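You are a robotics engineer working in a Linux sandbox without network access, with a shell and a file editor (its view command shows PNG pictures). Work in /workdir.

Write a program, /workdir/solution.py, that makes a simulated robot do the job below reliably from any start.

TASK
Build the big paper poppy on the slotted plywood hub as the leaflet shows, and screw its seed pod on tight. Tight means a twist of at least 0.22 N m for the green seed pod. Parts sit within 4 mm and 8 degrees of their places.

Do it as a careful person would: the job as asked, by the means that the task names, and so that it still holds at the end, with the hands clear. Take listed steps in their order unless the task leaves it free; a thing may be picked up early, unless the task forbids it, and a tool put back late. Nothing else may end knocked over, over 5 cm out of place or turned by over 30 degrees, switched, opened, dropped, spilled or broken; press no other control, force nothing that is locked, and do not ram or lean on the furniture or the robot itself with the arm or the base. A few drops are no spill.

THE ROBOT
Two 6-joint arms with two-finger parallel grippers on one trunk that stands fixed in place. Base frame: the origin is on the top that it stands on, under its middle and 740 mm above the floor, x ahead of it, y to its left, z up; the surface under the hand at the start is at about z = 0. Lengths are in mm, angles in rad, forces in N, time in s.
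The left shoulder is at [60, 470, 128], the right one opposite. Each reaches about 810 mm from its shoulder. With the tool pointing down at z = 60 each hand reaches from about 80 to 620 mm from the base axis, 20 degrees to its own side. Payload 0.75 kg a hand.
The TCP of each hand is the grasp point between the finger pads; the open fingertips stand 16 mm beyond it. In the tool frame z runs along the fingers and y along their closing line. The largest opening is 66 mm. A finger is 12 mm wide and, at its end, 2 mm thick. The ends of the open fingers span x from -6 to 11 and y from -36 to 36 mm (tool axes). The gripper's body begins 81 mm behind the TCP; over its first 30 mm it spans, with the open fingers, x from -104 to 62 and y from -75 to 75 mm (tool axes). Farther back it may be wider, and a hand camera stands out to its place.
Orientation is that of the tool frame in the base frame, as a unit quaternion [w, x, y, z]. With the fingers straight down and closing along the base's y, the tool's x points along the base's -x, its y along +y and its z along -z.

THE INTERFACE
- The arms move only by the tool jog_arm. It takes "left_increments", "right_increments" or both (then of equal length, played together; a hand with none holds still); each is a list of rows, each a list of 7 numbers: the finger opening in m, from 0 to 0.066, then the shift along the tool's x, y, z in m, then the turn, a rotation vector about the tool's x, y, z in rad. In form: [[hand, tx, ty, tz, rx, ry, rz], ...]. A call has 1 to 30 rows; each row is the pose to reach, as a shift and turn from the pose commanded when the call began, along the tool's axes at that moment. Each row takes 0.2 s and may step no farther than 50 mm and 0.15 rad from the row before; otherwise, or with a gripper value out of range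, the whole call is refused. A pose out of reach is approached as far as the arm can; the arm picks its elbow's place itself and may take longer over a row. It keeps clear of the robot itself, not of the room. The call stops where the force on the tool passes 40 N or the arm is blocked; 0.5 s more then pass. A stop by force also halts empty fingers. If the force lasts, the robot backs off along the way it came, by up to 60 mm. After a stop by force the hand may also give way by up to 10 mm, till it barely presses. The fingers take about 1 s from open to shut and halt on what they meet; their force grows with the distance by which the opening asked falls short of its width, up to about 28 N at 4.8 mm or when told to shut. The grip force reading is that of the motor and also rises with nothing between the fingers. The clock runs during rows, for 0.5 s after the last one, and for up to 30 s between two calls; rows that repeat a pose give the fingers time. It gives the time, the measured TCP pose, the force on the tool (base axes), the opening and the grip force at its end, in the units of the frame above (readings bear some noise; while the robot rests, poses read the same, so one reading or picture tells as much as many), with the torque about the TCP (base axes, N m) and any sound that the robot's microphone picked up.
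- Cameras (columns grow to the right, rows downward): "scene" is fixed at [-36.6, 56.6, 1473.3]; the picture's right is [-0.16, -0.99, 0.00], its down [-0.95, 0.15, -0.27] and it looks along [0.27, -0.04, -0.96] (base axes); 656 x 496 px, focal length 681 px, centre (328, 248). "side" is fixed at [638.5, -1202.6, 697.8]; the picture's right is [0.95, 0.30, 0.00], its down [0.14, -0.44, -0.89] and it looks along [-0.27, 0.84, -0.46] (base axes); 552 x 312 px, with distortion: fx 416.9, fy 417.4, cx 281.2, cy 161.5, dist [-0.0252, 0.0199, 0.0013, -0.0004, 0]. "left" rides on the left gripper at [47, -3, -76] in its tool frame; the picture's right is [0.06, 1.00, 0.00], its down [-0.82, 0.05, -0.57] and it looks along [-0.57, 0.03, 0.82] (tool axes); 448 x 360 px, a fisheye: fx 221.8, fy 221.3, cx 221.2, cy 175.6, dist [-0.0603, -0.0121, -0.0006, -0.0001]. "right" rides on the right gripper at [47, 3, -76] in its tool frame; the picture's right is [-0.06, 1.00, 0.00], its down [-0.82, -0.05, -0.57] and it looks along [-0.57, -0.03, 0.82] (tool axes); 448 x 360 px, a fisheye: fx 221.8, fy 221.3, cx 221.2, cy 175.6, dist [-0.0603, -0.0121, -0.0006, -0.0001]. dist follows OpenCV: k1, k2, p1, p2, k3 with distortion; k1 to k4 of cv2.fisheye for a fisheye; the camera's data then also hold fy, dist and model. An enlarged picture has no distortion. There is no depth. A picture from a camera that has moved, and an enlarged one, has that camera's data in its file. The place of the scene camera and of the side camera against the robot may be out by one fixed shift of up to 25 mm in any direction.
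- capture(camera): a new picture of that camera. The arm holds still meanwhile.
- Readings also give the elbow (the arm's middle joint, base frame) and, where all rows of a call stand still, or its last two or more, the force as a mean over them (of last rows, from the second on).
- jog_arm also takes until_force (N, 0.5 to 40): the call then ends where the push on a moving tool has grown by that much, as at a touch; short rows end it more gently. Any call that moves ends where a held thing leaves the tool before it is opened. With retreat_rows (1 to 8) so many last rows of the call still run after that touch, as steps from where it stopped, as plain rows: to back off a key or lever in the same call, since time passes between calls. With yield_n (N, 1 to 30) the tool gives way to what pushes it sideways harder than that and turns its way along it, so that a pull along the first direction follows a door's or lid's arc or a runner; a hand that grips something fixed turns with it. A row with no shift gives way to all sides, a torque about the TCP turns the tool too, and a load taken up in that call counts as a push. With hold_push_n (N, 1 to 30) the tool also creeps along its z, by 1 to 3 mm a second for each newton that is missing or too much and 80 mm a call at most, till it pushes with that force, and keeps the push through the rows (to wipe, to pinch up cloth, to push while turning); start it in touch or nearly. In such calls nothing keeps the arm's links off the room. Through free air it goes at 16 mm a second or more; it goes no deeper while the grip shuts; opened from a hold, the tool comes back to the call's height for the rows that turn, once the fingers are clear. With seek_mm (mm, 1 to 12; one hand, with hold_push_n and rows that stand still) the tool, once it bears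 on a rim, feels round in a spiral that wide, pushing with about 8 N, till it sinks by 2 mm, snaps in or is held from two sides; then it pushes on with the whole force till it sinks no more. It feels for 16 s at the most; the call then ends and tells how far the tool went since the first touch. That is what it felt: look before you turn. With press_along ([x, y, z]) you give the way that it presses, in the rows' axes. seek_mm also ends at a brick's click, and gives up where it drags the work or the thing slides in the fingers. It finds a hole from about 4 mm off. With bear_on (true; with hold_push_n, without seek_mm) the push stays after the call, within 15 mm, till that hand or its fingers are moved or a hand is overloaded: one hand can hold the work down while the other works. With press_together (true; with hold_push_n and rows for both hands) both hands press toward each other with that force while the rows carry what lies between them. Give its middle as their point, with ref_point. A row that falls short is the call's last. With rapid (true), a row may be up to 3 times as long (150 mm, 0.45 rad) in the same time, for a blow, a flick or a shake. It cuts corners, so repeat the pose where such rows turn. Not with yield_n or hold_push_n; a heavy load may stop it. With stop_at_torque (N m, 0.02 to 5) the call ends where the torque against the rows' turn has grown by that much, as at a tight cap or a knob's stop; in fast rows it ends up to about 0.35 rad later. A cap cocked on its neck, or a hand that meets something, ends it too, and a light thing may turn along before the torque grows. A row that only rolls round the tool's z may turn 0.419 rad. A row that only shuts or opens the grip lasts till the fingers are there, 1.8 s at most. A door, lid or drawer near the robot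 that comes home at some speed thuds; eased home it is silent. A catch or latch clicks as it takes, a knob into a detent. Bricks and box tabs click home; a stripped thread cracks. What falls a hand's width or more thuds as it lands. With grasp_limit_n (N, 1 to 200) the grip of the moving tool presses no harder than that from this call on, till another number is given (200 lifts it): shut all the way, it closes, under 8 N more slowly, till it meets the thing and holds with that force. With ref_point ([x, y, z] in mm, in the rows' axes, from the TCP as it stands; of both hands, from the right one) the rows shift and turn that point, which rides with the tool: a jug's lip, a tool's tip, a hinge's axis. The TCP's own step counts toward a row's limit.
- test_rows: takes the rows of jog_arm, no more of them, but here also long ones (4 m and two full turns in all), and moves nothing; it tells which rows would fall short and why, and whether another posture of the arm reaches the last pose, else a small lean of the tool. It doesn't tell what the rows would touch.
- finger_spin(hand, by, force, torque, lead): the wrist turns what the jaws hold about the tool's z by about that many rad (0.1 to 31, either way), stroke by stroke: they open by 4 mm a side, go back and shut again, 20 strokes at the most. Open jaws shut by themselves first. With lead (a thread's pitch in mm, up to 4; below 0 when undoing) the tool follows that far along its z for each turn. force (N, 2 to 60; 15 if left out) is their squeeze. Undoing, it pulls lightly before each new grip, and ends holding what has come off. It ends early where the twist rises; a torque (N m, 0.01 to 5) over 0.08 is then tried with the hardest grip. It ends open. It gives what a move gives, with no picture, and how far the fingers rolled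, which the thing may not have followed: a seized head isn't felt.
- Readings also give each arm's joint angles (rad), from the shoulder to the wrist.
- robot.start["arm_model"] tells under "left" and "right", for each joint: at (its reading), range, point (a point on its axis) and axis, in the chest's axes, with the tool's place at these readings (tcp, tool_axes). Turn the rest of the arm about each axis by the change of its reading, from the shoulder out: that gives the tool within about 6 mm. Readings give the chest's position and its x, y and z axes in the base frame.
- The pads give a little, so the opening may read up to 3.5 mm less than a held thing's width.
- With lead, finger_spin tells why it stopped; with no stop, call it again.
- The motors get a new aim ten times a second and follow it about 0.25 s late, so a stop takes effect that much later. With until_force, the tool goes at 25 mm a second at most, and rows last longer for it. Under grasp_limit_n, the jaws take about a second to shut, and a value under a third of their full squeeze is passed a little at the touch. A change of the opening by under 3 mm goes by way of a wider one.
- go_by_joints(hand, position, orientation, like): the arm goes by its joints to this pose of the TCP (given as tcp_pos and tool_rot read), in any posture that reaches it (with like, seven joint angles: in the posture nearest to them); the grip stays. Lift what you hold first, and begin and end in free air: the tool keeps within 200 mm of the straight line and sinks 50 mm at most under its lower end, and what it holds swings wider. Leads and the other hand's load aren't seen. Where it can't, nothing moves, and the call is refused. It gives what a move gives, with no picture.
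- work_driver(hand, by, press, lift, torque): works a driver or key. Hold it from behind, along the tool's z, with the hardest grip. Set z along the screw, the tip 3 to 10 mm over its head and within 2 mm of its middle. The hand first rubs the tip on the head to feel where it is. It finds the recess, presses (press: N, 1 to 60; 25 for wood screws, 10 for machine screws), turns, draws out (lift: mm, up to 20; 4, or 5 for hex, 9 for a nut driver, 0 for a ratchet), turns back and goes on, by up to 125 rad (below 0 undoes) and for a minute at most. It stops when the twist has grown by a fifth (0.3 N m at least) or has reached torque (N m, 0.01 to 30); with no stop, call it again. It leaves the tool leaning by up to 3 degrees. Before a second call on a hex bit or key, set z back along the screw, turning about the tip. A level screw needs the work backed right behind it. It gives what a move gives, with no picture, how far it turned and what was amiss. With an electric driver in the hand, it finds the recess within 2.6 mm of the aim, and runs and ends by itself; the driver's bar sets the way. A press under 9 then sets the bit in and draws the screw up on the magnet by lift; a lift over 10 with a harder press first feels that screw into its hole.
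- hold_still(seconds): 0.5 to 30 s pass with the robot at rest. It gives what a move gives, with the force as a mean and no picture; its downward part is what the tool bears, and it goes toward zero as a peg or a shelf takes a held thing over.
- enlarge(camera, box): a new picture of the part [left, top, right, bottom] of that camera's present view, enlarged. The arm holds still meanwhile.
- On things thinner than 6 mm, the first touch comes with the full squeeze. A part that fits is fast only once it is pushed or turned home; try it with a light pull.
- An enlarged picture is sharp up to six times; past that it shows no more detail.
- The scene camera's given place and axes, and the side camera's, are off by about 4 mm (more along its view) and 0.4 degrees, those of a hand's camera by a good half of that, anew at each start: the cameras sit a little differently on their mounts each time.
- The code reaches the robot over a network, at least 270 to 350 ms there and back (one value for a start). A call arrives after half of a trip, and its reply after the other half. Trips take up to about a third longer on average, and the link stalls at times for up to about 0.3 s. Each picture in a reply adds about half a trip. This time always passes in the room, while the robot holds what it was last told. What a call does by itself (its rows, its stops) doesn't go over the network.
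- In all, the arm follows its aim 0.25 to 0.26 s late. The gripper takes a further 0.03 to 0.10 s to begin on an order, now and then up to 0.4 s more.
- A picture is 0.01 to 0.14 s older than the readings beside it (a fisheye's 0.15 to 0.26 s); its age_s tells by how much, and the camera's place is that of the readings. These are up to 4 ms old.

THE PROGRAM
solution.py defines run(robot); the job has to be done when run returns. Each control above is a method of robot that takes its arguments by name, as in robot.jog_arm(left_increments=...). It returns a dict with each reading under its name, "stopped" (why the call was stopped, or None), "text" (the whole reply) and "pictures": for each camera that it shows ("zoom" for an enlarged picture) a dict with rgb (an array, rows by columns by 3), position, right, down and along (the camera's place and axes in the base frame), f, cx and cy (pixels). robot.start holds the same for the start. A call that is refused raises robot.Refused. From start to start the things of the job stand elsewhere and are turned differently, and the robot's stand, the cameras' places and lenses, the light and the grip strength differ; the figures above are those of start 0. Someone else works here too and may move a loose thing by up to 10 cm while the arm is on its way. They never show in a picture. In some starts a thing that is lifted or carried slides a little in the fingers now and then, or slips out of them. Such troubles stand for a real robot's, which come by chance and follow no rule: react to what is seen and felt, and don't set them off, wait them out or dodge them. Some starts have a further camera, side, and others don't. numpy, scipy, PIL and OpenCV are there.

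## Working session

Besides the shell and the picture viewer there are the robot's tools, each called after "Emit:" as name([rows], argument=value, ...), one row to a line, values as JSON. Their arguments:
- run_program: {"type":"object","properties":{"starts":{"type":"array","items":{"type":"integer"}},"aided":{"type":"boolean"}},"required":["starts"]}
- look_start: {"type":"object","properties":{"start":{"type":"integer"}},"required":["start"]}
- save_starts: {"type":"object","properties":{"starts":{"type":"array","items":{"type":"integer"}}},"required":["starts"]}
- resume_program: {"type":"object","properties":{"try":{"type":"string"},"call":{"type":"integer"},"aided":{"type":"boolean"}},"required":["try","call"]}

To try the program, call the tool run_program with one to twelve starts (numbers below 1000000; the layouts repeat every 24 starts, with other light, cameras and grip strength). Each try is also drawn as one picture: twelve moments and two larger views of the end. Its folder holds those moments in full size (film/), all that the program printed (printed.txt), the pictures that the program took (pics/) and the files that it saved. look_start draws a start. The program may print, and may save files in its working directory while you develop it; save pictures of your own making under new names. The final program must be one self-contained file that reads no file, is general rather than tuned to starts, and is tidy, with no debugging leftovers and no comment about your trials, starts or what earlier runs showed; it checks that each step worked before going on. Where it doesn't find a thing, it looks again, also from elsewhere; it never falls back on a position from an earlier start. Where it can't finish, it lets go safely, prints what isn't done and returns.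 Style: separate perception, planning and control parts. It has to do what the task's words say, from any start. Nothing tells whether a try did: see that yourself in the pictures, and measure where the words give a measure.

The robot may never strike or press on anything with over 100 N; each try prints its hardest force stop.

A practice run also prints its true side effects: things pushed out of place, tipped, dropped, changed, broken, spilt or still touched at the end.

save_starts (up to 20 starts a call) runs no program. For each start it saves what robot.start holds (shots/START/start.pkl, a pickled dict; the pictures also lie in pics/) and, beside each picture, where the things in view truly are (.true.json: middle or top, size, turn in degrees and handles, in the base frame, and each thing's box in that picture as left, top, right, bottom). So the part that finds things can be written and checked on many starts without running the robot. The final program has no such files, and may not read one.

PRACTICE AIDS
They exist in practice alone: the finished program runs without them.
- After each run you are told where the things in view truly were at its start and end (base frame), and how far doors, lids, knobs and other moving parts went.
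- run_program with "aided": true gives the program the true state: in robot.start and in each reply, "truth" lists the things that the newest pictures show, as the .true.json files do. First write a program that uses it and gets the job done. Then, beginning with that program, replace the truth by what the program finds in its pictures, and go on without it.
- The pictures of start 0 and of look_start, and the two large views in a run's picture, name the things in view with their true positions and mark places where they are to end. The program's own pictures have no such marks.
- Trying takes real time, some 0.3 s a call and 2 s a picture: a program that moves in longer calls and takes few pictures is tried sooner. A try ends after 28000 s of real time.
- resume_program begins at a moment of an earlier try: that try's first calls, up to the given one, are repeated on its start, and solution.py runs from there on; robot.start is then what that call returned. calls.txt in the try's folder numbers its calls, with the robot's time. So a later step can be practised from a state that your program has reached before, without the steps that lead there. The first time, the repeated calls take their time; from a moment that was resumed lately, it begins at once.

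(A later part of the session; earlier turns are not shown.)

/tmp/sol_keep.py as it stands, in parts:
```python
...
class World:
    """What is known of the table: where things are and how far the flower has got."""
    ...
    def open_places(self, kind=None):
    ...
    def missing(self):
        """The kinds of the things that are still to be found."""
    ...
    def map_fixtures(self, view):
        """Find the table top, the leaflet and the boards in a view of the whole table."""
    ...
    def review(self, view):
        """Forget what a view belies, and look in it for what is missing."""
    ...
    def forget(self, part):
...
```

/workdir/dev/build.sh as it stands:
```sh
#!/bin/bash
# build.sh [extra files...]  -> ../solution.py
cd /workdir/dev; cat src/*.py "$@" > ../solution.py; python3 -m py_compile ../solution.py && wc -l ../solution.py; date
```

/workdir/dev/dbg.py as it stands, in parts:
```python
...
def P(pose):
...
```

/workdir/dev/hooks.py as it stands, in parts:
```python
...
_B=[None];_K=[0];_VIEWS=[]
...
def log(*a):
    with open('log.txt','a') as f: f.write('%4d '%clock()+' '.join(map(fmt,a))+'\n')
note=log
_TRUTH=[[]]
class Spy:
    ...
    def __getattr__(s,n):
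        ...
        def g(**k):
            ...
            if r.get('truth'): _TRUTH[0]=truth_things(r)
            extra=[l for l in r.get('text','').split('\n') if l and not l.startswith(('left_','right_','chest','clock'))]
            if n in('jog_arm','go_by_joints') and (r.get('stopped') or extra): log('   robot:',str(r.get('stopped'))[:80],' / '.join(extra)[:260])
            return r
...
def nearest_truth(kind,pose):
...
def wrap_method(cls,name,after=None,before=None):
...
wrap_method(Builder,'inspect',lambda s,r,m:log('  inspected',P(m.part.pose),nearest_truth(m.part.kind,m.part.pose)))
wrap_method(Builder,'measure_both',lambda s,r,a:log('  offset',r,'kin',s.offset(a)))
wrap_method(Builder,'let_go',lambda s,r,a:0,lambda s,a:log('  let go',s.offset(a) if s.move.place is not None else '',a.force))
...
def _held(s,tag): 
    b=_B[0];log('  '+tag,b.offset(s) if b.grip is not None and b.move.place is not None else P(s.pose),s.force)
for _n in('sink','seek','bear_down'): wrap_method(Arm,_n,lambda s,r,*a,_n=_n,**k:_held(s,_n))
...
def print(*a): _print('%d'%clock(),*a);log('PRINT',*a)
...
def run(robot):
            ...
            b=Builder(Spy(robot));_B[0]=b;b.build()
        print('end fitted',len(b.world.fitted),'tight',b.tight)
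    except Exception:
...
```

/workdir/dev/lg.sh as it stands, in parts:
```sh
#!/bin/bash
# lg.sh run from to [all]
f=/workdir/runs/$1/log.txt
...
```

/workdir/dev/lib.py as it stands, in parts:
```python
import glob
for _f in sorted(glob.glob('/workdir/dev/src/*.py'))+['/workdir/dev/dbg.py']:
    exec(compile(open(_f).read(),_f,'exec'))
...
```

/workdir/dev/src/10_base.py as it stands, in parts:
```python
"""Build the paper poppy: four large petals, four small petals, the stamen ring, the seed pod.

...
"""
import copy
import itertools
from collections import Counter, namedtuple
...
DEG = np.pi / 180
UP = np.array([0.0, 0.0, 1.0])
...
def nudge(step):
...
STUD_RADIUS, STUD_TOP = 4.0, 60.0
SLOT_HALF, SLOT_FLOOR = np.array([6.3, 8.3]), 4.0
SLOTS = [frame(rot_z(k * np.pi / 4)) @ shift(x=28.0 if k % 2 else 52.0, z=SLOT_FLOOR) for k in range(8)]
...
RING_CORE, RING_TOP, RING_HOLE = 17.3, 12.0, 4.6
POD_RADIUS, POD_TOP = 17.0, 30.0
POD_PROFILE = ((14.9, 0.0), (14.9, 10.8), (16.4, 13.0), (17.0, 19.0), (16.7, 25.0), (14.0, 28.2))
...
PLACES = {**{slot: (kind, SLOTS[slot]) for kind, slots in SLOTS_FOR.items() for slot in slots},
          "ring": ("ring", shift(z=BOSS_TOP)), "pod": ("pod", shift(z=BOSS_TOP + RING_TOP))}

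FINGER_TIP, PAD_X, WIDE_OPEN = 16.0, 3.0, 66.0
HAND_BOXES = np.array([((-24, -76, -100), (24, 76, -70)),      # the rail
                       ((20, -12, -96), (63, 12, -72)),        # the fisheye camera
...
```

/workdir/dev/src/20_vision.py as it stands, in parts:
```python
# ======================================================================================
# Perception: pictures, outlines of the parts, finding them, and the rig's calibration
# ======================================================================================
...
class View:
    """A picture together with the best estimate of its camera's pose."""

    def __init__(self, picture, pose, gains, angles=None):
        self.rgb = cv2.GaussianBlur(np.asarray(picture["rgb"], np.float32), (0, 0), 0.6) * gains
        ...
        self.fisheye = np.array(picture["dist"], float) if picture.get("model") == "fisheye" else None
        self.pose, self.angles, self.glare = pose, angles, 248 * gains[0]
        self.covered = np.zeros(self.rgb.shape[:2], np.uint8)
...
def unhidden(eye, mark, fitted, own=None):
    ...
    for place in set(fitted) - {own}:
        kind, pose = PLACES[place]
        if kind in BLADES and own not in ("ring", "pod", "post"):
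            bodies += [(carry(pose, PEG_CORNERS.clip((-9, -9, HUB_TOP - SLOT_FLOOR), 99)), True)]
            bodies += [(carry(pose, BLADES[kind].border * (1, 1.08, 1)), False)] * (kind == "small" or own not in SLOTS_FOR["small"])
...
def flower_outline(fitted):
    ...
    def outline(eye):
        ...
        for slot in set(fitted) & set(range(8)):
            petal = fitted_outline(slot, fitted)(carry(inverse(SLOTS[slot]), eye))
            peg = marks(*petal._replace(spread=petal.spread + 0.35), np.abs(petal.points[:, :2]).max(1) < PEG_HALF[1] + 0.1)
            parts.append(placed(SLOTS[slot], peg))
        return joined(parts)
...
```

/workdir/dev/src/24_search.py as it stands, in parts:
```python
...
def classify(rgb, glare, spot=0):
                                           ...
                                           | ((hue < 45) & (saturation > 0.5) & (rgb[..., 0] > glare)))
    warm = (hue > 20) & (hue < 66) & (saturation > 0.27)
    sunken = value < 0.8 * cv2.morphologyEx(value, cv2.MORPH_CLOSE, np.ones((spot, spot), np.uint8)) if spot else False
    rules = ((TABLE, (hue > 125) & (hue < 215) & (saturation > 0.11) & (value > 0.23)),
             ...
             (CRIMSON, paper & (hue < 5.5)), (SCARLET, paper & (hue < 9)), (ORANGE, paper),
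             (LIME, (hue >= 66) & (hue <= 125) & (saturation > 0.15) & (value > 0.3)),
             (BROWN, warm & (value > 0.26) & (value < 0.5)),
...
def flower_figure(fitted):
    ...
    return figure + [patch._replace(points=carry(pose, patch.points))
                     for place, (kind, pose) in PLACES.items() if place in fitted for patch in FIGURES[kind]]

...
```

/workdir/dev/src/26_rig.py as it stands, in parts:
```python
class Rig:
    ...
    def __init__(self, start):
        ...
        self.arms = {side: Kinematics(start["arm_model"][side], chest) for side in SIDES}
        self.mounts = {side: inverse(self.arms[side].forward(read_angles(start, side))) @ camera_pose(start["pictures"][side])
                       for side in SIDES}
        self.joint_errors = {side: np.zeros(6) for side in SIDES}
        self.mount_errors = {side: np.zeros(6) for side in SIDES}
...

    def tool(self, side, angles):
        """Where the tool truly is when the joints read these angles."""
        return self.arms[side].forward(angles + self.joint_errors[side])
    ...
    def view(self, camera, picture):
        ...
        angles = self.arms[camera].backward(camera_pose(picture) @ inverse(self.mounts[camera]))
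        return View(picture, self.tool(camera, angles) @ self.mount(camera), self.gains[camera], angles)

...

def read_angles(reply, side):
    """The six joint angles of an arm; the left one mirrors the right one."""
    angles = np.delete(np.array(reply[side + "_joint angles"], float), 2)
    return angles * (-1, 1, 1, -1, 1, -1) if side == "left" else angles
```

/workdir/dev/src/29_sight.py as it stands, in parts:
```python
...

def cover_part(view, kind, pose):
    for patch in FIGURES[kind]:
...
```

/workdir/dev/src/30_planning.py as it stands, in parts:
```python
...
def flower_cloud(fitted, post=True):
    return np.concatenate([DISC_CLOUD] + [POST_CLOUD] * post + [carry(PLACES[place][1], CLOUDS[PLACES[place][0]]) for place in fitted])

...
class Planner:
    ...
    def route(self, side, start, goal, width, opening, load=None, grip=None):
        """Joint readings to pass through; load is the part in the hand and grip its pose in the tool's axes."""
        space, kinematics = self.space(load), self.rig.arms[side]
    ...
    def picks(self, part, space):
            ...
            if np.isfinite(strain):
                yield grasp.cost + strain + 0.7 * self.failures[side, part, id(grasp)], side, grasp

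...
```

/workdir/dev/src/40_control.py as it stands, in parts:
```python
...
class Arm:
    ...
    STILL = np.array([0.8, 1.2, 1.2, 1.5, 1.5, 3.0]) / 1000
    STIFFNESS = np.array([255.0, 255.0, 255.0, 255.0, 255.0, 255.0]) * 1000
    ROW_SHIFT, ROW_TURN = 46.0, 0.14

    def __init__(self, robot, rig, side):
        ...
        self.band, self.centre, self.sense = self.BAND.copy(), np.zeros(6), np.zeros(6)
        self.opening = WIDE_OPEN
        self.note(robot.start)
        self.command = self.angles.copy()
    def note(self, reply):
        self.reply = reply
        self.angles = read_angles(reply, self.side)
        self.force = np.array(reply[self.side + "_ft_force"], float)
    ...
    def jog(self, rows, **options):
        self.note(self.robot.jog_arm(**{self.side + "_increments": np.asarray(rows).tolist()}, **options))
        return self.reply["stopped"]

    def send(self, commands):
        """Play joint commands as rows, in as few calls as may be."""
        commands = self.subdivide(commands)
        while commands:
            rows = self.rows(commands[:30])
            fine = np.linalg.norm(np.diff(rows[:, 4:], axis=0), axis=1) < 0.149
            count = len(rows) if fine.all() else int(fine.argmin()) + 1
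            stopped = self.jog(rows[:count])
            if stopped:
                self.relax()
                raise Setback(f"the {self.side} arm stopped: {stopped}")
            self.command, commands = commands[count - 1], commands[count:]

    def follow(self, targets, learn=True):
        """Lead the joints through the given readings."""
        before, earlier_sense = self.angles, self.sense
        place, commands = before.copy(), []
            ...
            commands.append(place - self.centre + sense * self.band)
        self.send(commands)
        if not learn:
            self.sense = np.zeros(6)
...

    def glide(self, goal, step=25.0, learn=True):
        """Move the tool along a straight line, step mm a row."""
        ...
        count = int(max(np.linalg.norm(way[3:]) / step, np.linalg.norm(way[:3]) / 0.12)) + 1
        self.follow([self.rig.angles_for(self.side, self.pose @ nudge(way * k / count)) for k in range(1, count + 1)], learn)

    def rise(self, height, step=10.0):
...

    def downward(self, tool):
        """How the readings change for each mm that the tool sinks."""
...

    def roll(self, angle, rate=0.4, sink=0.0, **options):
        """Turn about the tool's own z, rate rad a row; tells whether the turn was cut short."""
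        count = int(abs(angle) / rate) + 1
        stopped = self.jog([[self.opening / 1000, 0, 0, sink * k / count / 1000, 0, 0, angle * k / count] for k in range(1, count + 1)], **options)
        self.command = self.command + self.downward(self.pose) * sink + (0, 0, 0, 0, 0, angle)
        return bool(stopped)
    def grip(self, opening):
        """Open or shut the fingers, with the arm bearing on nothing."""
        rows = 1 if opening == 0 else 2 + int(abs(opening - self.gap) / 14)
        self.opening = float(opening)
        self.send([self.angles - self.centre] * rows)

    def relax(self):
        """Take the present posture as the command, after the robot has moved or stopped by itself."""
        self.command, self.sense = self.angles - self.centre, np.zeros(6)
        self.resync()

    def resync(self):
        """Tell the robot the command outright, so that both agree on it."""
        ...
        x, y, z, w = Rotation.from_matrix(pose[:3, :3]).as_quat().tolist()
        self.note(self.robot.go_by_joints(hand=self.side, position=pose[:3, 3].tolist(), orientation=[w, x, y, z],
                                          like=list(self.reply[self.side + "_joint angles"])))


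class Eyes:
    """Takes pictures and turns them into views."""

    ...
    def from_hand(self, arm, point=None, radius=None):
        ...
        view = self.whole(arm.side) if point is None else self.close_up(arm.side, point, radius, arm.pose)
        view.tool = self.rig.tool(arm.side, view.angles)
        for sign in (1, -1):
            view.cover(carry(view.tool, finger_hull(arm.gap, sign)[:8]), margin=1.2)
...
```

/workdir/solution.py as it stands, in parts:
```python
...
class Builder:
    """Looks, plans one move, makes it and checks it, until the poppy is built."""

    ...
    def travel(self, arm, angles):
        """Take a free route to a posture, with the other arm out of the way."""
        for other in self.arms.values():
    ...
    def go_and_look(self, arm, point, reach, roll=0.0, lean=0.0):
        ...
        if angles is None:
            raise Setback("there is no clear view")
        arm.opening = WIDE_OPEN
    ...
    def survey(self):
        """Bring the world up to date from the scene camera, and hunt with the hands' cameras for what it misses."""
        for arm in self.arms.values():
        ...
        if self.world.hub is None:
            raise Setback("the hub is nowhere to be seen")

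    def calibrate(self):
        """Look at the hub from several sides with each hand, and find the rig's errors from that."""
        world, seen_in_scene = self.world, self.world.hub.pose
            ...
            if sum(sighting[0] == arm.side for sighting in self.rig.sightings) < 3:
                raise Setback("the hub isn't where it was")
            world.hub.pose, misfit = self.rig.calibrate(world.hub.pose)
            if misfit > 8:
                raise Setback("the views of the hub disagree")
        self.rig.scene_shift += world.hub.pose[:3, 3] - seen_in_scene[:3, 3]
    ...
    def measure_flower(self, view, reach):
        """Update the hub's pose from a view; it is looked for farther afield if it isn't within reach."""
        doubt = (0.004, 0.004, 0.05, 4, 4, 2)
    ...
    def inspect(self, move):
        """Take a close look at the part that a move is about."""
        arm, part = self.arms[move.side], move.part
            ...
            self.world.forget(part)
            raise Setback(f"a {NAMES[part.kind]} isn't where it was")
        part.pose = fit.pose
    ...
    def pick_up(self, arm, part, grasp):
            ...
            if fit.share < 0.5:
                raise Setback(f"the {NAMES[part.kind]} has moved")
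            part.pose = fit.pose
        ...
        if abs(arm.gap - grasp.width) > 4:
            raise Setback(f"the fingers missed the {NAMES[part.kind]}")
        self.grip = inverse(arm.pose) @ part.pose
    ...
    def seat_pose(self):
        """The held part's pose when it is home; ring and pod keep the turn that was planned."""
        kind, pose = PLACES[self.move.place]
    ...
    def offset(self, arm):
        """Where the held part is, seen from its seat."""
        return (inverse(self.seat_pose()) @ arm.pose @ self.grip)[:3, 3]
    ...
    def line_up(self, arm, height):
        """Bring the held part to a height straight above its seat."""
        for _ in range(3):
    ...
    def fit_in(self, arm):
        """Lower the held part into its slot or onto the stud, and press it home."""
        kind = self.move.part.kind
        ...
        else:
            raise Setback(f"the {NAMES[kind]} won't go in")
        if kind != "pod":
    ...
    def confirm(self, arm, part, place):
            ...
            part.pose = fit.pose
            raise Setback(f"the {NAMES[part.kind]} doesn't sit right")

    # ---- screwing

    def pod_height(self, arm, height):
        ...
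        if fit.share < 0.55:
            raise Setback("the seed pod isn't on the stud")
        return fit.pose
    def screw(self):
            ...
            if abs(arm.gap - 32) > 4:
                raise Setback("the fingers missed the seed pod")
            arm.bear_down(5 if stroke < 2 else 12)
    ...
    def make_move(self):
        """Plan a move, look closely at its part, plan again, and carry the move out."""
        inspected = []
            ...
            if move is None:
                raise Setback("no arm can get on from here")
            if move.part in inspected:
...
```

```bash
cd /workdir; python3 - <<'E'
import re
def edit(p,*pairs):
    p='dev/src/'+p;s=open(p).read()
    for a,b in pairs:
        assert s.count(a)==1,(p,a,s.count(a))
        s=s.replace(a,b)
    open(p,'w').write(s)
edit('10_base.py',
('''"ring": ("ring", shift(z=BOSS_TOP)), "pod": ("pod", shift(z=BOSS_TOP + RING_TOP))}
''','''"ring": ("ring", shift(z=BOSS_TOP)), "pod": ("pod", shift(z=BOSS_TOP + RING_TOP))}
# A petal goes in upright, and leans outward in its slot once it is let go.
RESTING = {place: (kind, pose @ frame(rot_y(SLOT_PITCH * (kind in BLADES)))) for place, (kind, pose) in PLACES.items()}
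'''),
("SLOT_HALF, SLOT_FLOOR = np.array([6.3, 8.3]), 4.0","SLOT_HALF, SLOT_FLOOR, SLOT_PITCH = np.array([6.3, 8.3]), 4.0, 3.7 * DEG"),
("POD_RADIUS, POD_TOP = 17.0, 30.0","POD_RADIUS, POD_TOP, POD_TRAVEL, THREAD_PITCH = 17.0, 30.0, 8.3, 1.25"))
edit('20_vision.py',
("        kind, pose = PLACES[place]\n        if kind in BLADES and own","        kind, pose = RESTING[place]\n        if kind in BLADES and own"),
("petal = fitted_outline(slot, fitted)(carry(inverse(SLOTS[slot]), eye))","petal = fitted_outline(slot, fitted)(carry(inverse(RESTING[slot][1]), eye))"),
("parts.append(placed(SLOTS[slot], peg))","parts.append(placed(RESTING[slot][1], peg))"),
("    kind, pose = PLACES[place]\n\n    def outline","    kind, pose = RESTING[place]\n\n    def outline"))
edit('24_search.py',
("for place, (kind, pose) in PLACES.items() if place in fitted","for place, (kind, pose) in RESTING.items() if place in fitted"),
("    warm = (hue > 20) & (hue < 66) & (saturation > 0.27)\n","    green = (hue > np.where(rgb[..., 0] < 0.7 * glare, 55, 66)) & (hue <= 125)\n    warm = (hue > 20) & (hue < 66) & ~green & (saturation > 0.27)\n"),
("(LIME, (hue >= 66) & (hue <= 125) & (saturation > 0.15)","(LIME, green & (saturation > 0.15)"))
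edit('30_planning.py',
('''    return np.concatenate([DISC_CLOUD] + [POST_CLOUD] * post + [carry(PLACES[place][1], CLOUDS[PLACES[place][0]]) for place in fitted])''',
'''    parts = [carry(pose, CLOUDS[kind]) for kind, pose in map(RESTING.get, fitted)]
    return np.concatenate([DISC_CLOUD] + [POST_CLOUD] * post + parts)'''),
("0.7 * self.failures[side, part, id(grasp)]","0.4 * self.failures[side, id(grasp)]"))
edit('26_rig.py',
('''        self.mounts = {side: inverse(self.arms[side].forward(read_angles(start, side))) @ camera_pose(start["pictures"][side])
                       for side in SIDES}
''','''        tools = {side: self.arms[side].forward(six_angles(start["arm_model"][side]["at"], side)) for side in SIDES}
        self.mounts = {side: inverse(tools[side]) @ camera_pose(start["pictures"][side]) for side in SIDES}
'''),
('''def read_angles(reply, side):
    """The six joint angles of an arm; the left one mirrors the right one."""
    angles = np.delete(np.array(reply[side + "_joint angles"], float), 2)
''','''def six_angles(readings, side):
    """The angles of an arm's six moving joints; the left arm mirrors the right one."""
    angles = np.delete(np.array(readings, float), 2)
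'''),
('''    def tool(self, side, angles):
''','''    def read_angles(self, side, reply):
        """An arm's joint readings, trimmed by the reading of the TCP, which is the finer one."""
        angles, forward = six_angles(reply[side + "_joint angles"], side), self.arms[side].forward
        here = forward(angles)[:3, 3]
        rates = np.array([forward(angles + step)[:3, 3] - here for step in np.eye(6) / 1000]).T * 1000
        return angles + rates.T @ np.linalg.solve(rates @ rates.T + 150 ** 2 * np.eye(3), reply[side + "_tcp_pos"] - here)

    def tool(self, side, angles):
'''),
("return View(picture, self.tool(camera, angles) @ self.mount(camera), self.gains[camera], angles)","return View(picture, self.tool(camera, angles) @ self.mount(camera), self.gains[camera], angles, self.tool(camera, angles))"))
edit('20_vision.py',
('''    """A picture together with the best estimate of its camera's pose."""

    def __init__(self, picture, pose, gains, angles=None):''','''    """A picture with the best estimate of its camera's pose; a hand's also has the arm's angles and tool."""

    def __init__(self, picture, pose, gains, angles=None, tool=None):'''),
("self.pose, self.angles, self.glare = pose, angles, 248 * gains[0]","self.pose, self.angles, self.tool, self.glare = pose, angles, tool, 248 * gains[0]"))
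edit('40_control.py',
("        view.tool = self.rig.tool(arm.side, view.angles)\n",""),
("        self.opening = WIDE_OPEN\n","        self.opening, self.holding = WIDE_OPEN, None  # the opening asked for, and the width of what is held\n"),
("read_angles(reply, self.side)","self.rig.read_angles(self.side, reply)"),
("    STIFFNESS = np.array([255.0, 255.0, 255.0, 255.0, 255.0, 255.0]) * 1000\n","    STIFFNESS = 255000.0  # N mm for each rad of lag\n"),
('''        self.note(self.robot.jog_arm(**{self.side + "_increments": np.asarray(rows).tolist()}, **options))
        return self.reply["stopped"]

    def send(self, commands):
''','''        try:
            self.note(self.robot.jog_arm(**{self.side + "_increments": np.asarray(rows).tolist()}, **options))
        except self.robot.Refused as refusal:
            self.relax()
            raise Setback(f"the {self.side} arm refused a move: {refusal}") from refusal
        return self.reply["stopped"]

    def keeps_hold(self):
        return self.holding is not None and abs(self.gap - self.holding) < 4

    def send(self, commands, **options):
'''),
("stopped = self.jog(rows[:count])","stopped = self.jog(rows[:count], **options)"),
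('''            self.command, commands = commands[count - 1], commands[count:]

    def follow(self, targets, learn=True):''','''            self.command, commands = commands[count - 1], commands[count:]
        if self.holding is not None and not self.keeps_hold():
            raise Setback(f"something has slipped in the {self.side} hand")

    def follow(self, targets, learn=True, **options):'''),
("        self.send(commands)\n        if not learn","        self.send(commands, **options)\n        if not learn"),
("def glide(self, goal, step=25.0, learn=True):","def glide(self, goal, step=25.0, **options):"),
('''        self.follow([self.rig.angles_for(self.side, self.pose @ nudge(way * k / count)) for k in range(1, count + 1)], learn)
''','''        poses = [self.pose @ nudge(way * k / count) for k in range(1, count + 1)]
        self.follow([self.rig.angles_for(self.side, pose) for pose in poses], **options)
'''),
('''    def downward(self, tool):''','''    def touch_down(self, depth):
        """Go straight down until the tool or its load meets something, by depth mm at the most."""
        with contextlib.suppress(Setback):
            self.glide(shift(z=-depth) @ self.pose, 5, learn=False, until_force=6)

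    def downward(self, tool):'''),
('''        rows = 1 if opening == 0 else 2 + int(abs(opening - self.gap) / 14)
        self.opening = float(opening)
        self.send([self.angles - self.centre] * rows)
''','''        rows = 1 if opening == 0 else 2 + int(abs(opening - self.gap) / 14)
        self.opening, self.holding = float(opening), None
        self.send([self.angles - self.centre] * rows)

    def seize(self, width):
        """Shut the fingers; tells whether they have met something of about that width."""
        self.grip(0)
        self.holding = self.gap if abs(self.gap - width) < 4 else None
        return self.keeps_hold()
'''),
('''        self.note(self.robot.go_by_joints(hand=self.side, position=pose[:3, 3].tolist(), orientation=[w, x, y, z],
                                          like=list(self.reply[self.side + "_joint angles"])))
''','''        try:
            self.note(self.robot.go_by_joints(hand=self.side, position=pose[:3, 3].tolist(), orientation=[w, x, y, z],
                                              like=list(self.reply[self.side + "_joint angles"])))
        except self.robot.Refused:
            self.command = self.angles.copy()
'''))
edit('10_base.py',("import copy\n","import contextlib\nimport copy\n"))
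E
cat > dev/src/50_job.py <<'E'


# ======================================================================================
# The job
# ======================================================================================

NAMES = {"large": "large petal", "small": "small petal", "ring": "stamen ring", "pod": "seed pod", "hub": "hub"}

# The heights above its seat at which a part meets the rim, has surely gone in and is home, and the force for that.
Entry = namedtuple("Entry", "rim inside home force")
ENTRIES = {"large": Entry(16.0, 12.5, 2.0, 10), "small": Entry(16.0, 12.5, 2.0, 10),
           "ring": Entry(22.0, 18.5, 2.0, 4), "pod": Entry(10.0, 9.0, 9.0, 4)}


class Builder:
    """Looks, plans one move, makes it and checks it, until the poppy is built."""

    CALIBRATION_VIEWS = ((0.0, 0.5, 120), (1.3, 0.3, 150), (-1.3, 0.15, 110), (2.5, 0.2, 110))  # roll, lean, reach
    LOOKOUTS = ((130, 150), (330, 150), (230, 420), (480, 380), (250, 580), (30, 250))
    HALF_STROKE, POD_OPENING = 2.75, 48.0
    SEATING_TWIST, FINAL_TWIST = 0.16, 0.29  # N m; the job asks for 0.22

    def __init__(self, robot):
        self.robot, self.rig, self.world = robot, Rig(robot.start), World()
        self.planner, self.eyes = Planner(self.rig, self.world), Eyes(robot, self.rig)
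        self.arms = {side: Arm(robot, self.rig, side) for side in SIDES}
        self.calibrated, self.tight = False, False
        self.move, self.grip = None, None  # the move under way, and its part's pose in the tool's axes while held

    # ---- getting about

    def travel(self, arm, angles):
        """Take a free route to a posture, with the other arm out of the way."""
        for other in self.arms.values():
            if other is not arm and angles is not PARKED[arm.side]:
                self.park(other)
        load = self.move.part if arm.keeps_hold() else None
        opening = arm.gap if load else max(arm.gap, arm.opening)
        width = arm.gap if load else min(arm.gap, arm.opening)
        arm.follow(self.planner.route(arm.side, arm.angles, angles, width, opening, load, self.grip))

    def hover(self, arm, tool, height=HOVER):
        self.travel(arm, self.rig.angles_for(arm.side, shift(z=height) @ tool))

    def park(self, arm):
        if abs(arm.angles[0] - PARKED[arm.side][0]) > 0.1:
            self.travel(arm, PARKED[arm.side])
            arm.resync()

    def go_and_look(self, arm, point, reach, roll=0.0, lean=0.0):
        angles = self.planner.viewpoint(arm.side, point, reach, roll, lean)
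        if angles is None:
            raise Setback("there is no clear view")
        arm.opening = WIDE_OPEN
        self.travel(arm, angles)

    # ---- looking

    def scene_view(self):
        for arm in self.arms.values():
            self.park(arm)
        view = self.eyes.whole("scene")
        for arm in self.arms.values():
            for hull in arm_hulls(arm.kin, arm.angles):
                view.cover(hull)
        view.cover(drum(POLE_FOOT, 0, 20))
        return view

    def survey(self):
        """Bring the world up to date from the scene camera, and hunt with the hands' cameras for what it misses."""
        view = self.scene_view()
        if not self.calibrated:
            self.world.map_fixtures(view)
        self.world.review(view)
        for (x, y), (side, sign) in itertools.product(self.LOOKOUTS, zip(SIDES, (1, -1))):
            if not self.world.missing() or (self.world.hub and not self.calibrated):
                return
            self.go_and_look(self.arms[side], np.array([x, sign * y, 0.0]), 260)
            self.world.review(self.eyes.from_hand(self.arms[side]))
        if self.world.hub is None:
            raise Setback("the hub is nowhere to be seen")

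    def calibrate(self):
        """Look at the hub from several sides with each hand, and find the rig's errors from that."""
        world, seen_in_scene = self.world, self.world.hub.pose
        self.rig.sightings = []
        for arm in self.arms.values():
            for roll, lean, reach in self.CALIBRATION_VIEWS:
                top = carry(world.hub.pose, (0, 0, HUB_TOP))
                self.go_and_look(arm, top, reach, roll, lean)
                view = self.eyes.from_hand(arm, top, 110)
                fit = sight_flower(view, world, 60, (0.1, 0.1, 0.1, 10, 10, 15))
                if fit:
                    self.rig.add_sighting(arm.side, view, fit)
            if sum(sighting[0] == arm.side for sighting in self.rig.sightings) < 3:
                raise Setback("the hub isn't where it was")
            world.hub.pose, misfit = self.rig.calibrate(world.hub.pose)
            if misfit > 8:
                raise Setback("the views of the hub disagree")
        self.rig.scene_shift += world.hub.pose[:3, 3] - seen_in_scene[:3, 3]
        world.map_fixtures(self.scene_view())
        world.loose, self.calibrated = [], True

    def find_flower(self, arm, roll=0.0):
        """Go and take a close look at the flower; gives the view."""
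        top = carry(self.world.hub.pose, (0, 0, HUB_TOP))
        self.go_and_look(arm, top, 150, roll)
        view = self.eyes.from_hand(arm, top, 130)
        self.measure_flower(view, 40)
        return view

    def measure_flower(self, view, reach):
        """Update the hub's pose from a view; it is looked for farther afield if it isn't within reach."""
        doubt = (0.004, 0.004, 0.05, 4, 4, 2)
        fit = sight_flower(view, self.world, reach, doubt) or sight_flower(view, self.world, 50, doubt)
        if fit is None:
            raise Setback("the hub isn't where it was")
        self.world.hub.pose = frame(rot_z(heading(fit.pose)), fit.pose[:3, 3])

    def inspect(self, move):
        """Take a close look at the part that a move is about."""
        arm, part = self.arms[move.side], move.part
        roll = self.rig.angles_for(arm.side, part.pose @ move.grasp.tool)[5]
        if part.kind == "hub":
            self.find_flower(arm, roll)
            return
        middle = carry(part.pose, CLOUDS[part.kind].mean(0) * (0.8, 1, 1))
        self.go_and_look(arm, middle, 135, roll)
        fit = (sight_loose(self.eyes.from_hand(arm, middle, 110 if part.kind in BLADES else 70), self.world, part)
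               or sight_loose(self.eyes.from_hand(arm), self.world, part))
        if fit is None:
            self.world.forget(part)
            raise Setback(f"a {NAMES[part.kind]} isn't where it was")
        part.pose = fit.pose

    def measure_grip(self, arm):
        """See how the held part sits in the fingers; tells whether it could be made out."""
        kind = self.move.part.kind
        looks = [((35, 0, 30), 75, True), ((4, 0, 14), 42, False)] if kind in BLADES else [((0, 0, 14), 42, True)]
        for point, radius, roughly in looks:
            view = self.eyes.from_hand(arm, carry(arm.pose @ self.grip, point), radius)
            grip = sight_held(view, kind, self.grip, roughly)
            if grip is None:
                return not roughly
            self.grip = grip
        return True

    # ---- picking up and putting down

    def pick_up(self, arm, part, grasp):
        petal = part.kind in BLADES
        arm.opening = WIDE_OPEN if petal else grasp.opening
        self.hover(arm, part.pose @ grasp.tool)
        if part.kind == "hub":
            self.measure_flower(self.eyes.from_hand(arm, part.pose[:3, 3], 100), 6)
        else:
            view = self.eyes.from_hand(arm, carry(part.pose, (25, 0, 25) if petal else (0, 0, 8)), 70 if petal else 48)
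            doubt = (0.04, 0.04, 0.03, 2, 2, 2) if petal else (LEVEL, LEVEL, LEVEL, 2, 2, 1.5)
            fit = refine(view, OUTLINES[part.kind], part.pose, doubt, 3)
            if fit.share < 0.5:
                raise Setback(f"the {NAMES[part.kind]} has moved")
            part.pose = fit.pose
        tool, clear = part.pose @ grasp.tool, 18.0
        if part.kind in ("ring", "pod"):
            clear = carry(part.pose, CLOUDS[part.kind])[:, 2].max() + 5 - carry(tool, (PAD_X, 0, FINGER_TIP))[2]
        arm.opening = grasp.opening
        self.come_down(arm, tool, clear, (PAD_X, 0, 12))
        if not arm.seize(grasp.width):
            raise Setback(f"the fingers missed the {NAMES[part.kind]}")
        self.grip = inverse(arm.pose) @ part.pose
        self.grip[1, 3] -= carry(self.grip, carry(grasp.tool, (PAD_X, 0, 12)))[1]
        arm.rise(HOVER, 8)

    def come_down(self, arm, tool, clear, point):
        """Line a point of the tool up at a clear height above a pose, and sink onto that pose."""
        arm.glide(shift(z=clear + 12) @ tool)
        arm.close_in(shift(z=clear) @ tool, point, 1.1)
        arm.sink(arm.pose[2, 3] - tool[2, 3], 5)
        if arm.pose[2, 3] - tool[2, 3] > 6:
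            raise Setback("the fingers have landed on something")

    def let_go(self, arm):
        part, pose = self.move.part, arm.pose @ self.grip
        arm.grip(self.move.grasp.opening)
        part.pose, self.grip = pose, None
        arm.rise(HOVER + 5, 8)

    def put_down(self, arm):
        self.hover(arm, self.move.goal @ inverse(self.grip))
        if self.move.part.kind != "hub" and self.measure_grip(arm):
            planned, self.move = self.move, self.planner.onward(self.move, self.grip) or self.move
            if self.move.goal is not planned.goal:
                self.hover(arm, self.move.goal @ inverse(self.grip))
        tool = self.move.goal @ inverse(self.grip)
        arm.glide(shift(z=22) @ tool)
        arm.close_in(shift(z=11) @ tool, (0, 0, 0), 3.0, 2)
        arm.sink(arm.pose[2, 3] - tool[2, 3] + 1.5)
        self.let_go(arm)
        self.move.part.pose = self.move.goal

    # ---- fitting

    def seat_pose(self):
        """The held part's pose when it is home; ring and pod keep the turn that was planned."""
        kind, pose = PLACES[self.move.place]
        seat = self.world.hub.pose @ pose
        return seat if kind in BLADES else frame(self.move.goal[:3, :3], seat[:3, 3])

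    def offset(self, arm):
        """Where the held part is, seen from its seat."""
        return (inverse(self.seat_pose()) @ arm.pose @ self.grip)[:3, 3]

    def measure_seat(self, arm):
        """Measure the hub past the held part; gives the part's offset from its seat."""
        between = (carry(self.world.hub.pose, (0, 0, HUB_TOP)) + (arm.pose @ self.grip)[:3, 3]) / 2
        view = self.eyes.from_hand(arm, between, 72)
        cover_part(view, self.move.part.kind, view.tool @ self.grip)
        self.measure_flower(view, 3)
        return (inverse(self.seat_pose()) @ view.tool @ self.grip)[:3, 3]

    def approach(self, arm):
        """Carry the held part to the flower, measure both, and plan anew if either has shifted.

        A peg is measured outward of its slot, where it doesn't merge with the slot's dark mouth.
        """
        kind = self.move.part.kind
        for attempt in range(4):
            tool = self.seat_pose() @ inverse(self.grip)
            self.hover(arm, self.seat_pose() @ shift(x=20 * (kind in BLADES)) @ inverse(self.grip),
                       ENTRIES[kind].rim + 26 + 10 * attempt)
            if not self.measure_grip(arm):
                continue
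            self.measure_seat(arm)
            change = difference(tool, self.seat_pose() @ inverse(self.grip))
            if np.linalg.norm(change[:3]) < 4 * DEG and np.linalg.norm(change[3:]) < 6:
                return
            move = self.planner.onward(self.move, self.grip)
            if move is None or move.place is None:
                break
            self.move = move
        raise Setback(f"the {NAMES[kind]} can't be fitted as it sits in the fingers")

    def line_up(self, arm, height):
        """Bring the held part to a height straight above its seat."""
        arm.glide(shift(z=height + 16) @ self.seat_pose() @ inverse(self.grip))
        for _ in range(3):
            arm.close_in(shift(z=height) @ self.seat_pose() @ inverse(self.grip), self.grip[:3, 3], 0.6)
            if np.linalg.norm(self.measure_seat(arm)[:2]) < 0.8:
                break

    def fit_in(self, arm):
        """Lower the held part into its slot or onto the stud, and press it home."""
        kind = self.move.part.kind
        entry = ENTRIES[kind]
        for _ in range(3):
            self.approach(arm)
            self.line_up(arm, entry.rim + 4)
            arm.sink(self.offset(arm)[2] - entry.rim + 8)
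            if self.offset(arm)[2] > entry.inside:
                arm.seek(4, 8)
            if self.offset(arm)[2] <= entry.inside:
                break
            arm.rise(24, 6)
        else:
            raise Setback(f"the {NAMES[kind]} won't go in")
        if kind != "pod":
            with contextlib.suppress(Setback):
                arm.glide(shift(z=-self.offset(arm)[2]) @ arm.pose, 3, learn=False)
                for _ in range(4):
                    before = self.offset(arm)[2]
                    arm.bear_down(entry.force)
                    if before - self.offset(arm)[2] < 0.5 and self.offset(arm)[2] < entry.home:
                        break
        self.let_go(arm)

    def press_home(self, arm, pose):
        """Press on a peg's head with the shut fingertips."""
        tool = frame(arm.pose[:3, :3], carry(pose, (0, 0, PEG_HEIGHT))) @ shift(-PAD_X, 0, -FINGER_TIP)
        arm.grip(0)
        self.come_down(arm, shift(z=1) @ tool, 6, (PAD_X, 0, FINGER_TIP))
        for _ in range(4):
            arm.bear_down(18)
        arm.rise(HOVER - 10, 8)
        arm.grip(self.move.grasp.opening)

    def confirm(self, arm):
        """See that the part just let go sits in its place, and only then count it as fitted."""
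        world, part, place = self.world, self.move.part, self.move.place
        world.fitted.add(place)
        world.loose.remove(part)
        seen, above = None, arm.angles
        try:
            for attempt in range(4):
                if attempt and seen is None:
                    view = self.find_flower(arm, above[5] + (-1) ** attempt * 0.5 * attempt)
                else:
                    view = self.eyes.from_hand(arm, carry(world.hub.pose @ PLACES[place][1], (0, 0, 20)), 85)
                    self.measure_flower(view, 6)
                seen = sight_fitted(view, world, place)
                if seen is not None and is_home(place, inverse(world.hub.pose) @ seen):
                    return
                if seen is not None and part.kind in BLADES and attempt < 3:
                    self.travel(arm, above)
                    self.press_home(arm, seen)
        except Setback:
            if np.linalg.norm(carry(inverse(world.hub.pose @ PLACES[place][1]), part.pose[:3, 3])) < 4:
                world.doubted.add(place)
                raise
        world.fitted.remove(place)
        raise Setback(f"the {NAMES[part.kind]} doesn't sit right")

    # ---- screwing

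    def measure_pod(self, arm, height):
        """Measure the flower, and how far the pod stands above its seat."""
        view = self.eyes.from_hand(arm, carry(self.world.hub.pose, (0, 0, 45)), 62)
        self.measure_flower(view, 6)
        pose = sight_fitted(view, self.world, "pod", height)
        if pose is None:
            raise Setback("the seed pod isn't on the stud")
        return carry(inverse(self.world.hub.pose @ PLACES["pod"][1]), pose[:3, 3])[2]

    def over_pod(self, arm, height):
        """The tool's pose with the pod on its roll axis and the wrist wound back."""
        pod = carry(self.world.hub.pose @ PLACES["pod"][1], (0, 0, height))
        angles = self.rig.angles_for(arm.side, frame(DOWN, pod + (FINGER_TIP + 9) * UP))
        angles[5] = -self.HALF_STROKE
        return self.rig.tool(arm.side, angles)

    def stroke(self, arm, height):
        """Turn the pod on by one stroke, bearing on it so that the hub stays put; tells whether it came to a stop."""
        if not arm.seize(2 * POD_RADIUS - 2):
            raise Setback("the fingers missed the seed pod")
        arm.bear_down(6 if height > POD_TRAVEL - 2 else 12)
        rate = 0.4 if height > 2.6 else 0.1
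        stopped = any(arm.roll(self.HALF_STROKE, rate, THREAD_PITCH, stop_at_torque=self.SEATING_TWIST) for _ in range(2))
        arm.relax()
        return stopped

    def tighten(self, arm):
        """Tells whether the pod has withstood the final twist, with the fingertips still clear of the ring."""
        arm.bear_down(17)
        stopped = arm.roll(0.6, 0.04, stop_at_torque=self.FINAL_TWIST)
        clear = carry(inverse(self.world.hub.pose), carry(arm.pose, (0, 0, FINGER_TIP)))[2] > BOSS_TOP + RING_TOP + 1
        arm.relax()
        return stopped and clear

    def screw(self):
        """Turn the pod down stroke by stroke until it is seated and tight."""
        arm = min(self.arms.values(), key=lambda arm: np.linalg.norm(arm.kin.shoulder - self.world.hub.pose[:3, 3]))
        self.find_flower(arm)
        arm.opening = self.POD_OPENING
        self.hover(arm, self.over_pod(arm, POD_TRAVEL))
        heights = [self.measure_pod(arm, POD_TRAVEL / 2)]
        self.come_down(arm, self.over_pod(arm, heights[0]), POD_TOP - 4, (0, 0, 8))
        for _ in range(20):
            arm.close_in(self.over_pod(arm, heights[-1]), (0, 0, 8), 0.8, 4)
            stopped = self.stroke(arm, heights[-1])
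            twisted = stopped and heights[-1] < 3 and arm.angles[5] < self.HALF_STROKE - 0.5 and self.tighten(arm)
            if stopped and heights[-1] >= 3:
                arm.roll(-self.HALF_STROKE - arm.angles[5], 0.3, THREAD_PITCH)
                arm.relax()
            arm.grip(self.POD_OPENING)
            arm.roll(-self.HALF_STROKE - arm.angles[5])
            arm.relax()
            heights.append(self.measure_pod(arm, heights[-1]))
            self.tight = twisted and heights[-1] < 2
            if self.tight or (len(heights) > 4 and heights[-1] > POD_TRAVEL - 1.5):
                break
        arm.rise(HOVER + 10, 8)
        if not self.tight and heights[-1] > POD_TRAVEL - 1.5:
            self.world.fitted.remove("pod")
            self.world.loose.append(Part("pod", self.world.hub.pose @ PLACES["pod"][1] @ shift(z=heights[-1])))
        if not self.tight:
            raise Setback("the seed pod won't screw down")

    # ---- the whole

    def make_move(self):
        """Plan a move, look closely at its part, plan again, and carry the move out."""
        inspected = []
        while True:
            self.move = self.planner.next_move()
            if self.move is None:
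                raise Setback("no arm can get on from here")
            if self.move.part in inspected:
                break
            self.inspect(self.move)
            inspected.append(self.move.part)
        arm = self.arms[self.move.side]
        self.pick_up(arm, self.move.part, self.move.grasp)
        if self.move.place is None:
            self.put_down(arm)
        else:
            self.fit_in(arm)
            self.confirm(arm)
        self.move = None

    def recover(self):
        """After a setback: set down what is still in the hand, and get the hands clear."""
        move = self.move
        if move is not None:
            self.planner.failures.update([move.part, move.place, (move.side, id(move.grasp))])
        if self.grip is not None:
            arm = self.arms[move.side]
            with contextlib.suppress(Setback):
                if arm.keeps_hold():
                    arm.rise(20, 6)
                    back = move._replace(place=None, goal=move.part.pose)
                    self.move = self.planner.onward(back, self.grip) or back
                    self.put_down(arm)
            if self.grip is not None:
                arm.holding = None
                if arm.gap > 3:
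                    arm.touch_down(arm.pose[2, 3] - 25)
                self.world.forget(move.part)
        self.move, self.grip = None, None
        for arm in self.arms.values():
            with contextlib.suppress(Setback):
                if arm.opening == 0:
                    arm.grip(min(arm.gap + 16, WIDE_OPEN))
                if arm.pose[2, 3] < 120:
                    arm.rise(HOVER, 8)

    def step(self):
        self.survey()
        if not self.calibrated:
            self.calibrate()
        elif self.world.open_places():
            self.make_move()
        else:
            self.screw()

    def build(self):
        for arm in self.arms.values():
            arm.resync()
        self.world.map_fixtures(self.rig.view("scene", self.robot.start["pictures"]["scene"]))
        self.work()

    def work(self):
        setbacks = Counter()  # for each stage of the flower
        for _ in range(80):
            if self.tight or setbacks[len(self.world.fitted)] >= 8:
                break
            try:
                self.step()
            except Setback as setback:
                print(f"Setback: {setback}.")
                setbacks[len(self.world.fitted)] += 1
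                self.recover()
        for arm in self.arms.values():
            with contextlib.suppress(Setback):
                self.park(arm)

    def report(self):
        left_out = Counter(NAMES[PLACES[place][0]] for place in self.world.open_places())
        undone = [f"{count} x {name} not fitted" for name, count in left_out.items()]
        undone += ["the seed pod is not screwed tight"] * (not self.tight)
        return "Not done: " + ", ".join(undone) + "." if undone else "The poppy is built and its seed pod is tight."


def run(robot):
    builder = Builder(robot)
    builder.build()
    print(builder.report())
E
python3 - <<'E'
p='/workdir/dev/src/50_job.py';s=open(p).read()
a=s.index("        seen, above = None, arm.angles\n");b=s.index("    # ---- screwing")
s=s[:a]+'''        seen, above, middle = None, arm.angles, carry(world.hub.pose @ PLACES[place][1], (0, 0, 20))
        for attempt in range(4):
            with contextlib.suppress(Setback):
                if seen is not None and part.kind in BLADES:
                    self.travel(arm, above)
                    self.press_home(arm, seen)
                elif attempt:
                    self.go_and_look(arm, middle, 130, above[5] + (-1) ** attempt * 0.4 * attempt)
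                seen, view = None, self.eyes.from_hand(arm, middle, 85)
                self.measure_flower(view, 6)
                seen = sight_fitted(view, world, place)
                if seen is not None and is_home(place, inverse(world.hub.pose) @ seen):
                    return
        world.fitted.remove(place)
        if seen is not None:
            world.loose.append(Part(part.kind, seen))
        raise Setback(f"the {NAMES[part.kind]} doesn't sit right")

'''+s[b:]
open(p,'w').write(s)
p='/workdir/dev/src/29_sight.py';s=open(p).read()
s=s.replace('''def cover_part(''','''def sight_fitted(view, world, place, height=POD_TRAVEL):
    """The pose of the part in a place on the flower, or None; a pod is expected at some height above its seat."""
    kind, pose = RESTING[place]
    doubt = (0.03, 0.05, 0.02, 0.7, 0.7, 5) if kind in BLADES else (0.01, 0.01, LEVEL, 0.5, 0.5, 5)
    guess = world.hub.pose @ pose @ shift(z=height * (kind == "pod"))
    fit = refine(view, fitted_outline(place, world.fitted), guess, doubt, 3)
    return fit.pose if fit.share > (0.4 if kind == "ring" else 0.55) else None


def is_home(place, pose):
    """Whether a part at this pose in the hub's frame is fitted; the pod only has to stand on the stud."""
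    miss = difference(RESTING[place][1], pose)
    highest = POD_TRAVEL + 3 if place == "pod" else 3.0
    return np.linalg.norm(miss[:3]) < 3.5 * DEG and np.linalg.norm(miss[3:5]) < 2.5 and miss[5] < highest


def cover_part(''')
open(p,'w').write(s)
p='/workdir/dev/hooks.py';s=open(p).read()
s=s.replace("""extra=[l for l in r.get('text','').split('\\n') if l and not l.startswith(('left_','right_','chest','clock'))]""",
"""extra=[l for l in r.get('text','').split('\\n') if l and not l.startswith(('left_','right_','chest','clock','stops so far')) and 'joints allow' not in l and (not r.get('stopped') or r['stopped'] not in l)]""")
s=s.replace("str(r.get('stopped'))[:80]","str(r.get('stopped'))[:130]")
s=s.replace("wrap_method(Builder,'measure_both',lambda s,r,a:log('  offset',r,'kin',s.offset(a)))","""wrap_method(Builder,'measure_seat',lambda s,r,a:log('  offset',r,'kin',s.offset(a)))
wrap_method(Builder,'measure_grip',lambda s,r,a:log('  grip',r,difference(inverse(s.move.grasp.tool),s.grip),nearest_truth(s.move.part.kind,a.pose@s.grip),P(a.pose@s.grip)))
wrap_method(Builder,'measure_pod',lambda s,r,a,h:log('  pod height',r,P(s.world.hub.pose),nearest_truth('pod',a.pose)))
wrap_method(Arm,'roll',lambda s,r,a,*x,**k:log('  roll',a,x,k,'stopped',r,'j6',s.angles[5],'Mz',s.moment[2],s.force,'z',s.pose[2,3]) if k else 0)
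_sf=sight_fitted
def sight_fitted(view,world,place,*a):
    r=_sf(view,world,place,*a);h=world.hub.pose@RESTING[place][1]
    if not a: log('  confirm',place,None if r is None else difference(h,r),nearest_truth(RESTING[place][0],h))
    return r""")
s=s.replace("b=_B[0];log('  '+tag,b.offset(s) if b.grip is not None and b.move.place is not None else P(s.pose),s.force)","b=_B[0];log('  '+tag,b.offset(s) if b.grip is not None and b.move.place is not None else s.pose[:3,3],s.force)")
s=s.replace("print('end fitted',len(b.world.fitted),'tight',b.tight)","print(b.report())")
s=s.replace("note=log\n","")
open(p,'w').write(s)
E
cd dev; grep -n "read_angles" *.py src/*.py | grep -v "^e[0-9]\|^x_" | cut -c1-120; ./build.sh dbg.py hooks.py; sed -n 1,60p study.py | cut -c1-170 | head -40
```

```text
src/26_rig.py:31:    def read_angles(self, side, reply):
src/40_control.py:31:        self.angles = self.rig.read_angles(self.side, reply)
2273 ../solution.py
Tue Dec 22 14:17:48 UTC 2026
exec(open('/workdir/dev/lib.py').read())
import sys
T=pickle.load(open('truth.pkl','rb'))
st=pickle.load(open('/workdir/shots/0/start.pkl','rb'));rig=Rig(st)
def world_of(n):
    w=World()
    for t in T[n]:
        nm=t['name'];p=truth_pose(t)
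        if 'hub' in nm: w.hub=Part('hub',p)
        elif 'board' in nm: w.boards.append(Board(p,(t['size'][0]/2,t['size'][1]/2)))
        elif 'petal' in nm: w.loose.append(Part(nm.split()[0],p))
        elif nm=='leaflet': w.leaflet=p@frame(rot_z(np.pi/2))@shift(-82,0,0)
        elif 'ring' in nm or 'pod' in nm: w.loose.append(Part(nm.split()[-1],shift(*p[:3,3])))
    g=np.zeros((800,450),bool);g[60:740,30:420]=True;g[:160,300:]=False;w.ground=g
    if w.leaflet is None: w.leaflet=shift(530,0,0)
    return w
def picture(w,pl):
    im=np.full((330,560,3),255,'u1')
    def dots(pts,col):
        for x,y,z in pts:
            u,v=int(280-y/2.5),int(290-x/2.5)
            if 0<=u<559 and 0<=v<329: im[v:v+2,u:u+2]=col
    dots(fixture_cloud(w),(190,190,190))
    for p in w.loose+[w.hub]: dots(carry(p.pose,pl.cloud(p)),dict(large=(200,0,0),small=(255,150,0),ring=(0,0,0),pod=(0,180,0),hub=(120,80,0))[p.kind])
    if pl.site is not None: dots(carry(pl.site,flower_cloud(range(8))[::3]),(0,100,255))
    return im
if __name__=='__main__':
  for n in map(int,sys.argv[1:]):
    rs=np.random.RandomState(n);w=world_of(n%24);pl=Planner(rig,w);log=[];tm=[];h0=w.hub.pose[:2,3].copy()
    for k in range(30):
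        if not w.open_places(): break
        if n>=24 and k==(n//24*3+n)%9:
            for _ in range(200):
                p=rs.choice(w.loose+[w.hub]);q=shift(*rs.uniform(-75,75,2))@p.pose
                if p.kind in BLADES: q=shift(*q[:2,3])@BLADES[p.kind].lying(heading(q)+rs.uniform(-.5,.5))
                c=carry(q,pl.cloud(p))
                if plan_gap(c,pl.space(p).points)>8 and min(np.linalg.norm(q[:2,3]-a.shoulder[:2]) for a in rig.arms.values())<600 and c[:,0].min()>-40: p.pose=q;log.appe
        t0=time.time();m=pl.next_move();tm.append(time.time()-t0)
        if k==0: Image.fromarray(picture(w,pl)).save(f'/tmp/pl{n}.png')
        if m is None: log.append('STUCK');Image.fromarray(picture(w,pl)).save(f'/tmp/stuck{n}.png');break
```

```bash
cd /workdir; cat > dev/ed.py <<'E'
def edit(p,*pairs):
    p='/workdir/dev/'+('src/' if p[0].isdigit() else '')+p;s=open(p).read()
    for a,b in pairs:
        assert s.count(a)==1,(p,a,s.count(a))
        s=s.replace(a,b)
    open(p,'w').write(s)
E
cd dev; python3 - <<'E'
from ed import edit
edit('40_control.py',
('''    def roll(self, angle, rate=0.4, sink=0.0, **options):
        """Turn about the tool's own z, rate rad a row; tells whether the turn was cut short."""
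        count = int(abs(angle) / rate) + 1
        stopped = self.jog([[self.opening / 1000, 0, 0, sink * k / count / 1000, 0, 0, angle * k / count] for k in range(1, count + 1)], **options)
''','''    def roll(self, angle, rate=0.4, pitch=0.0, **options):
        """Turn about the tool's own z, rate rad a row, following a thread; tells whether the turn was cut short."""
        count, sink = int(abs(angle) / rate) + 1, pitch * angle / (2 * np.pi)
        stopped = self.jog([[self.opening / 1000, 0, 0, sink * share / 1000, 0, 0, angle * share]
                            for share in np.arange(1, count + 1) / count], **options)
'''))
E
./build.sh dbg.py hooks.py
```

```text
2274 ../solution.py
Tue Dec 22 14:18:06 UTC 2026
```

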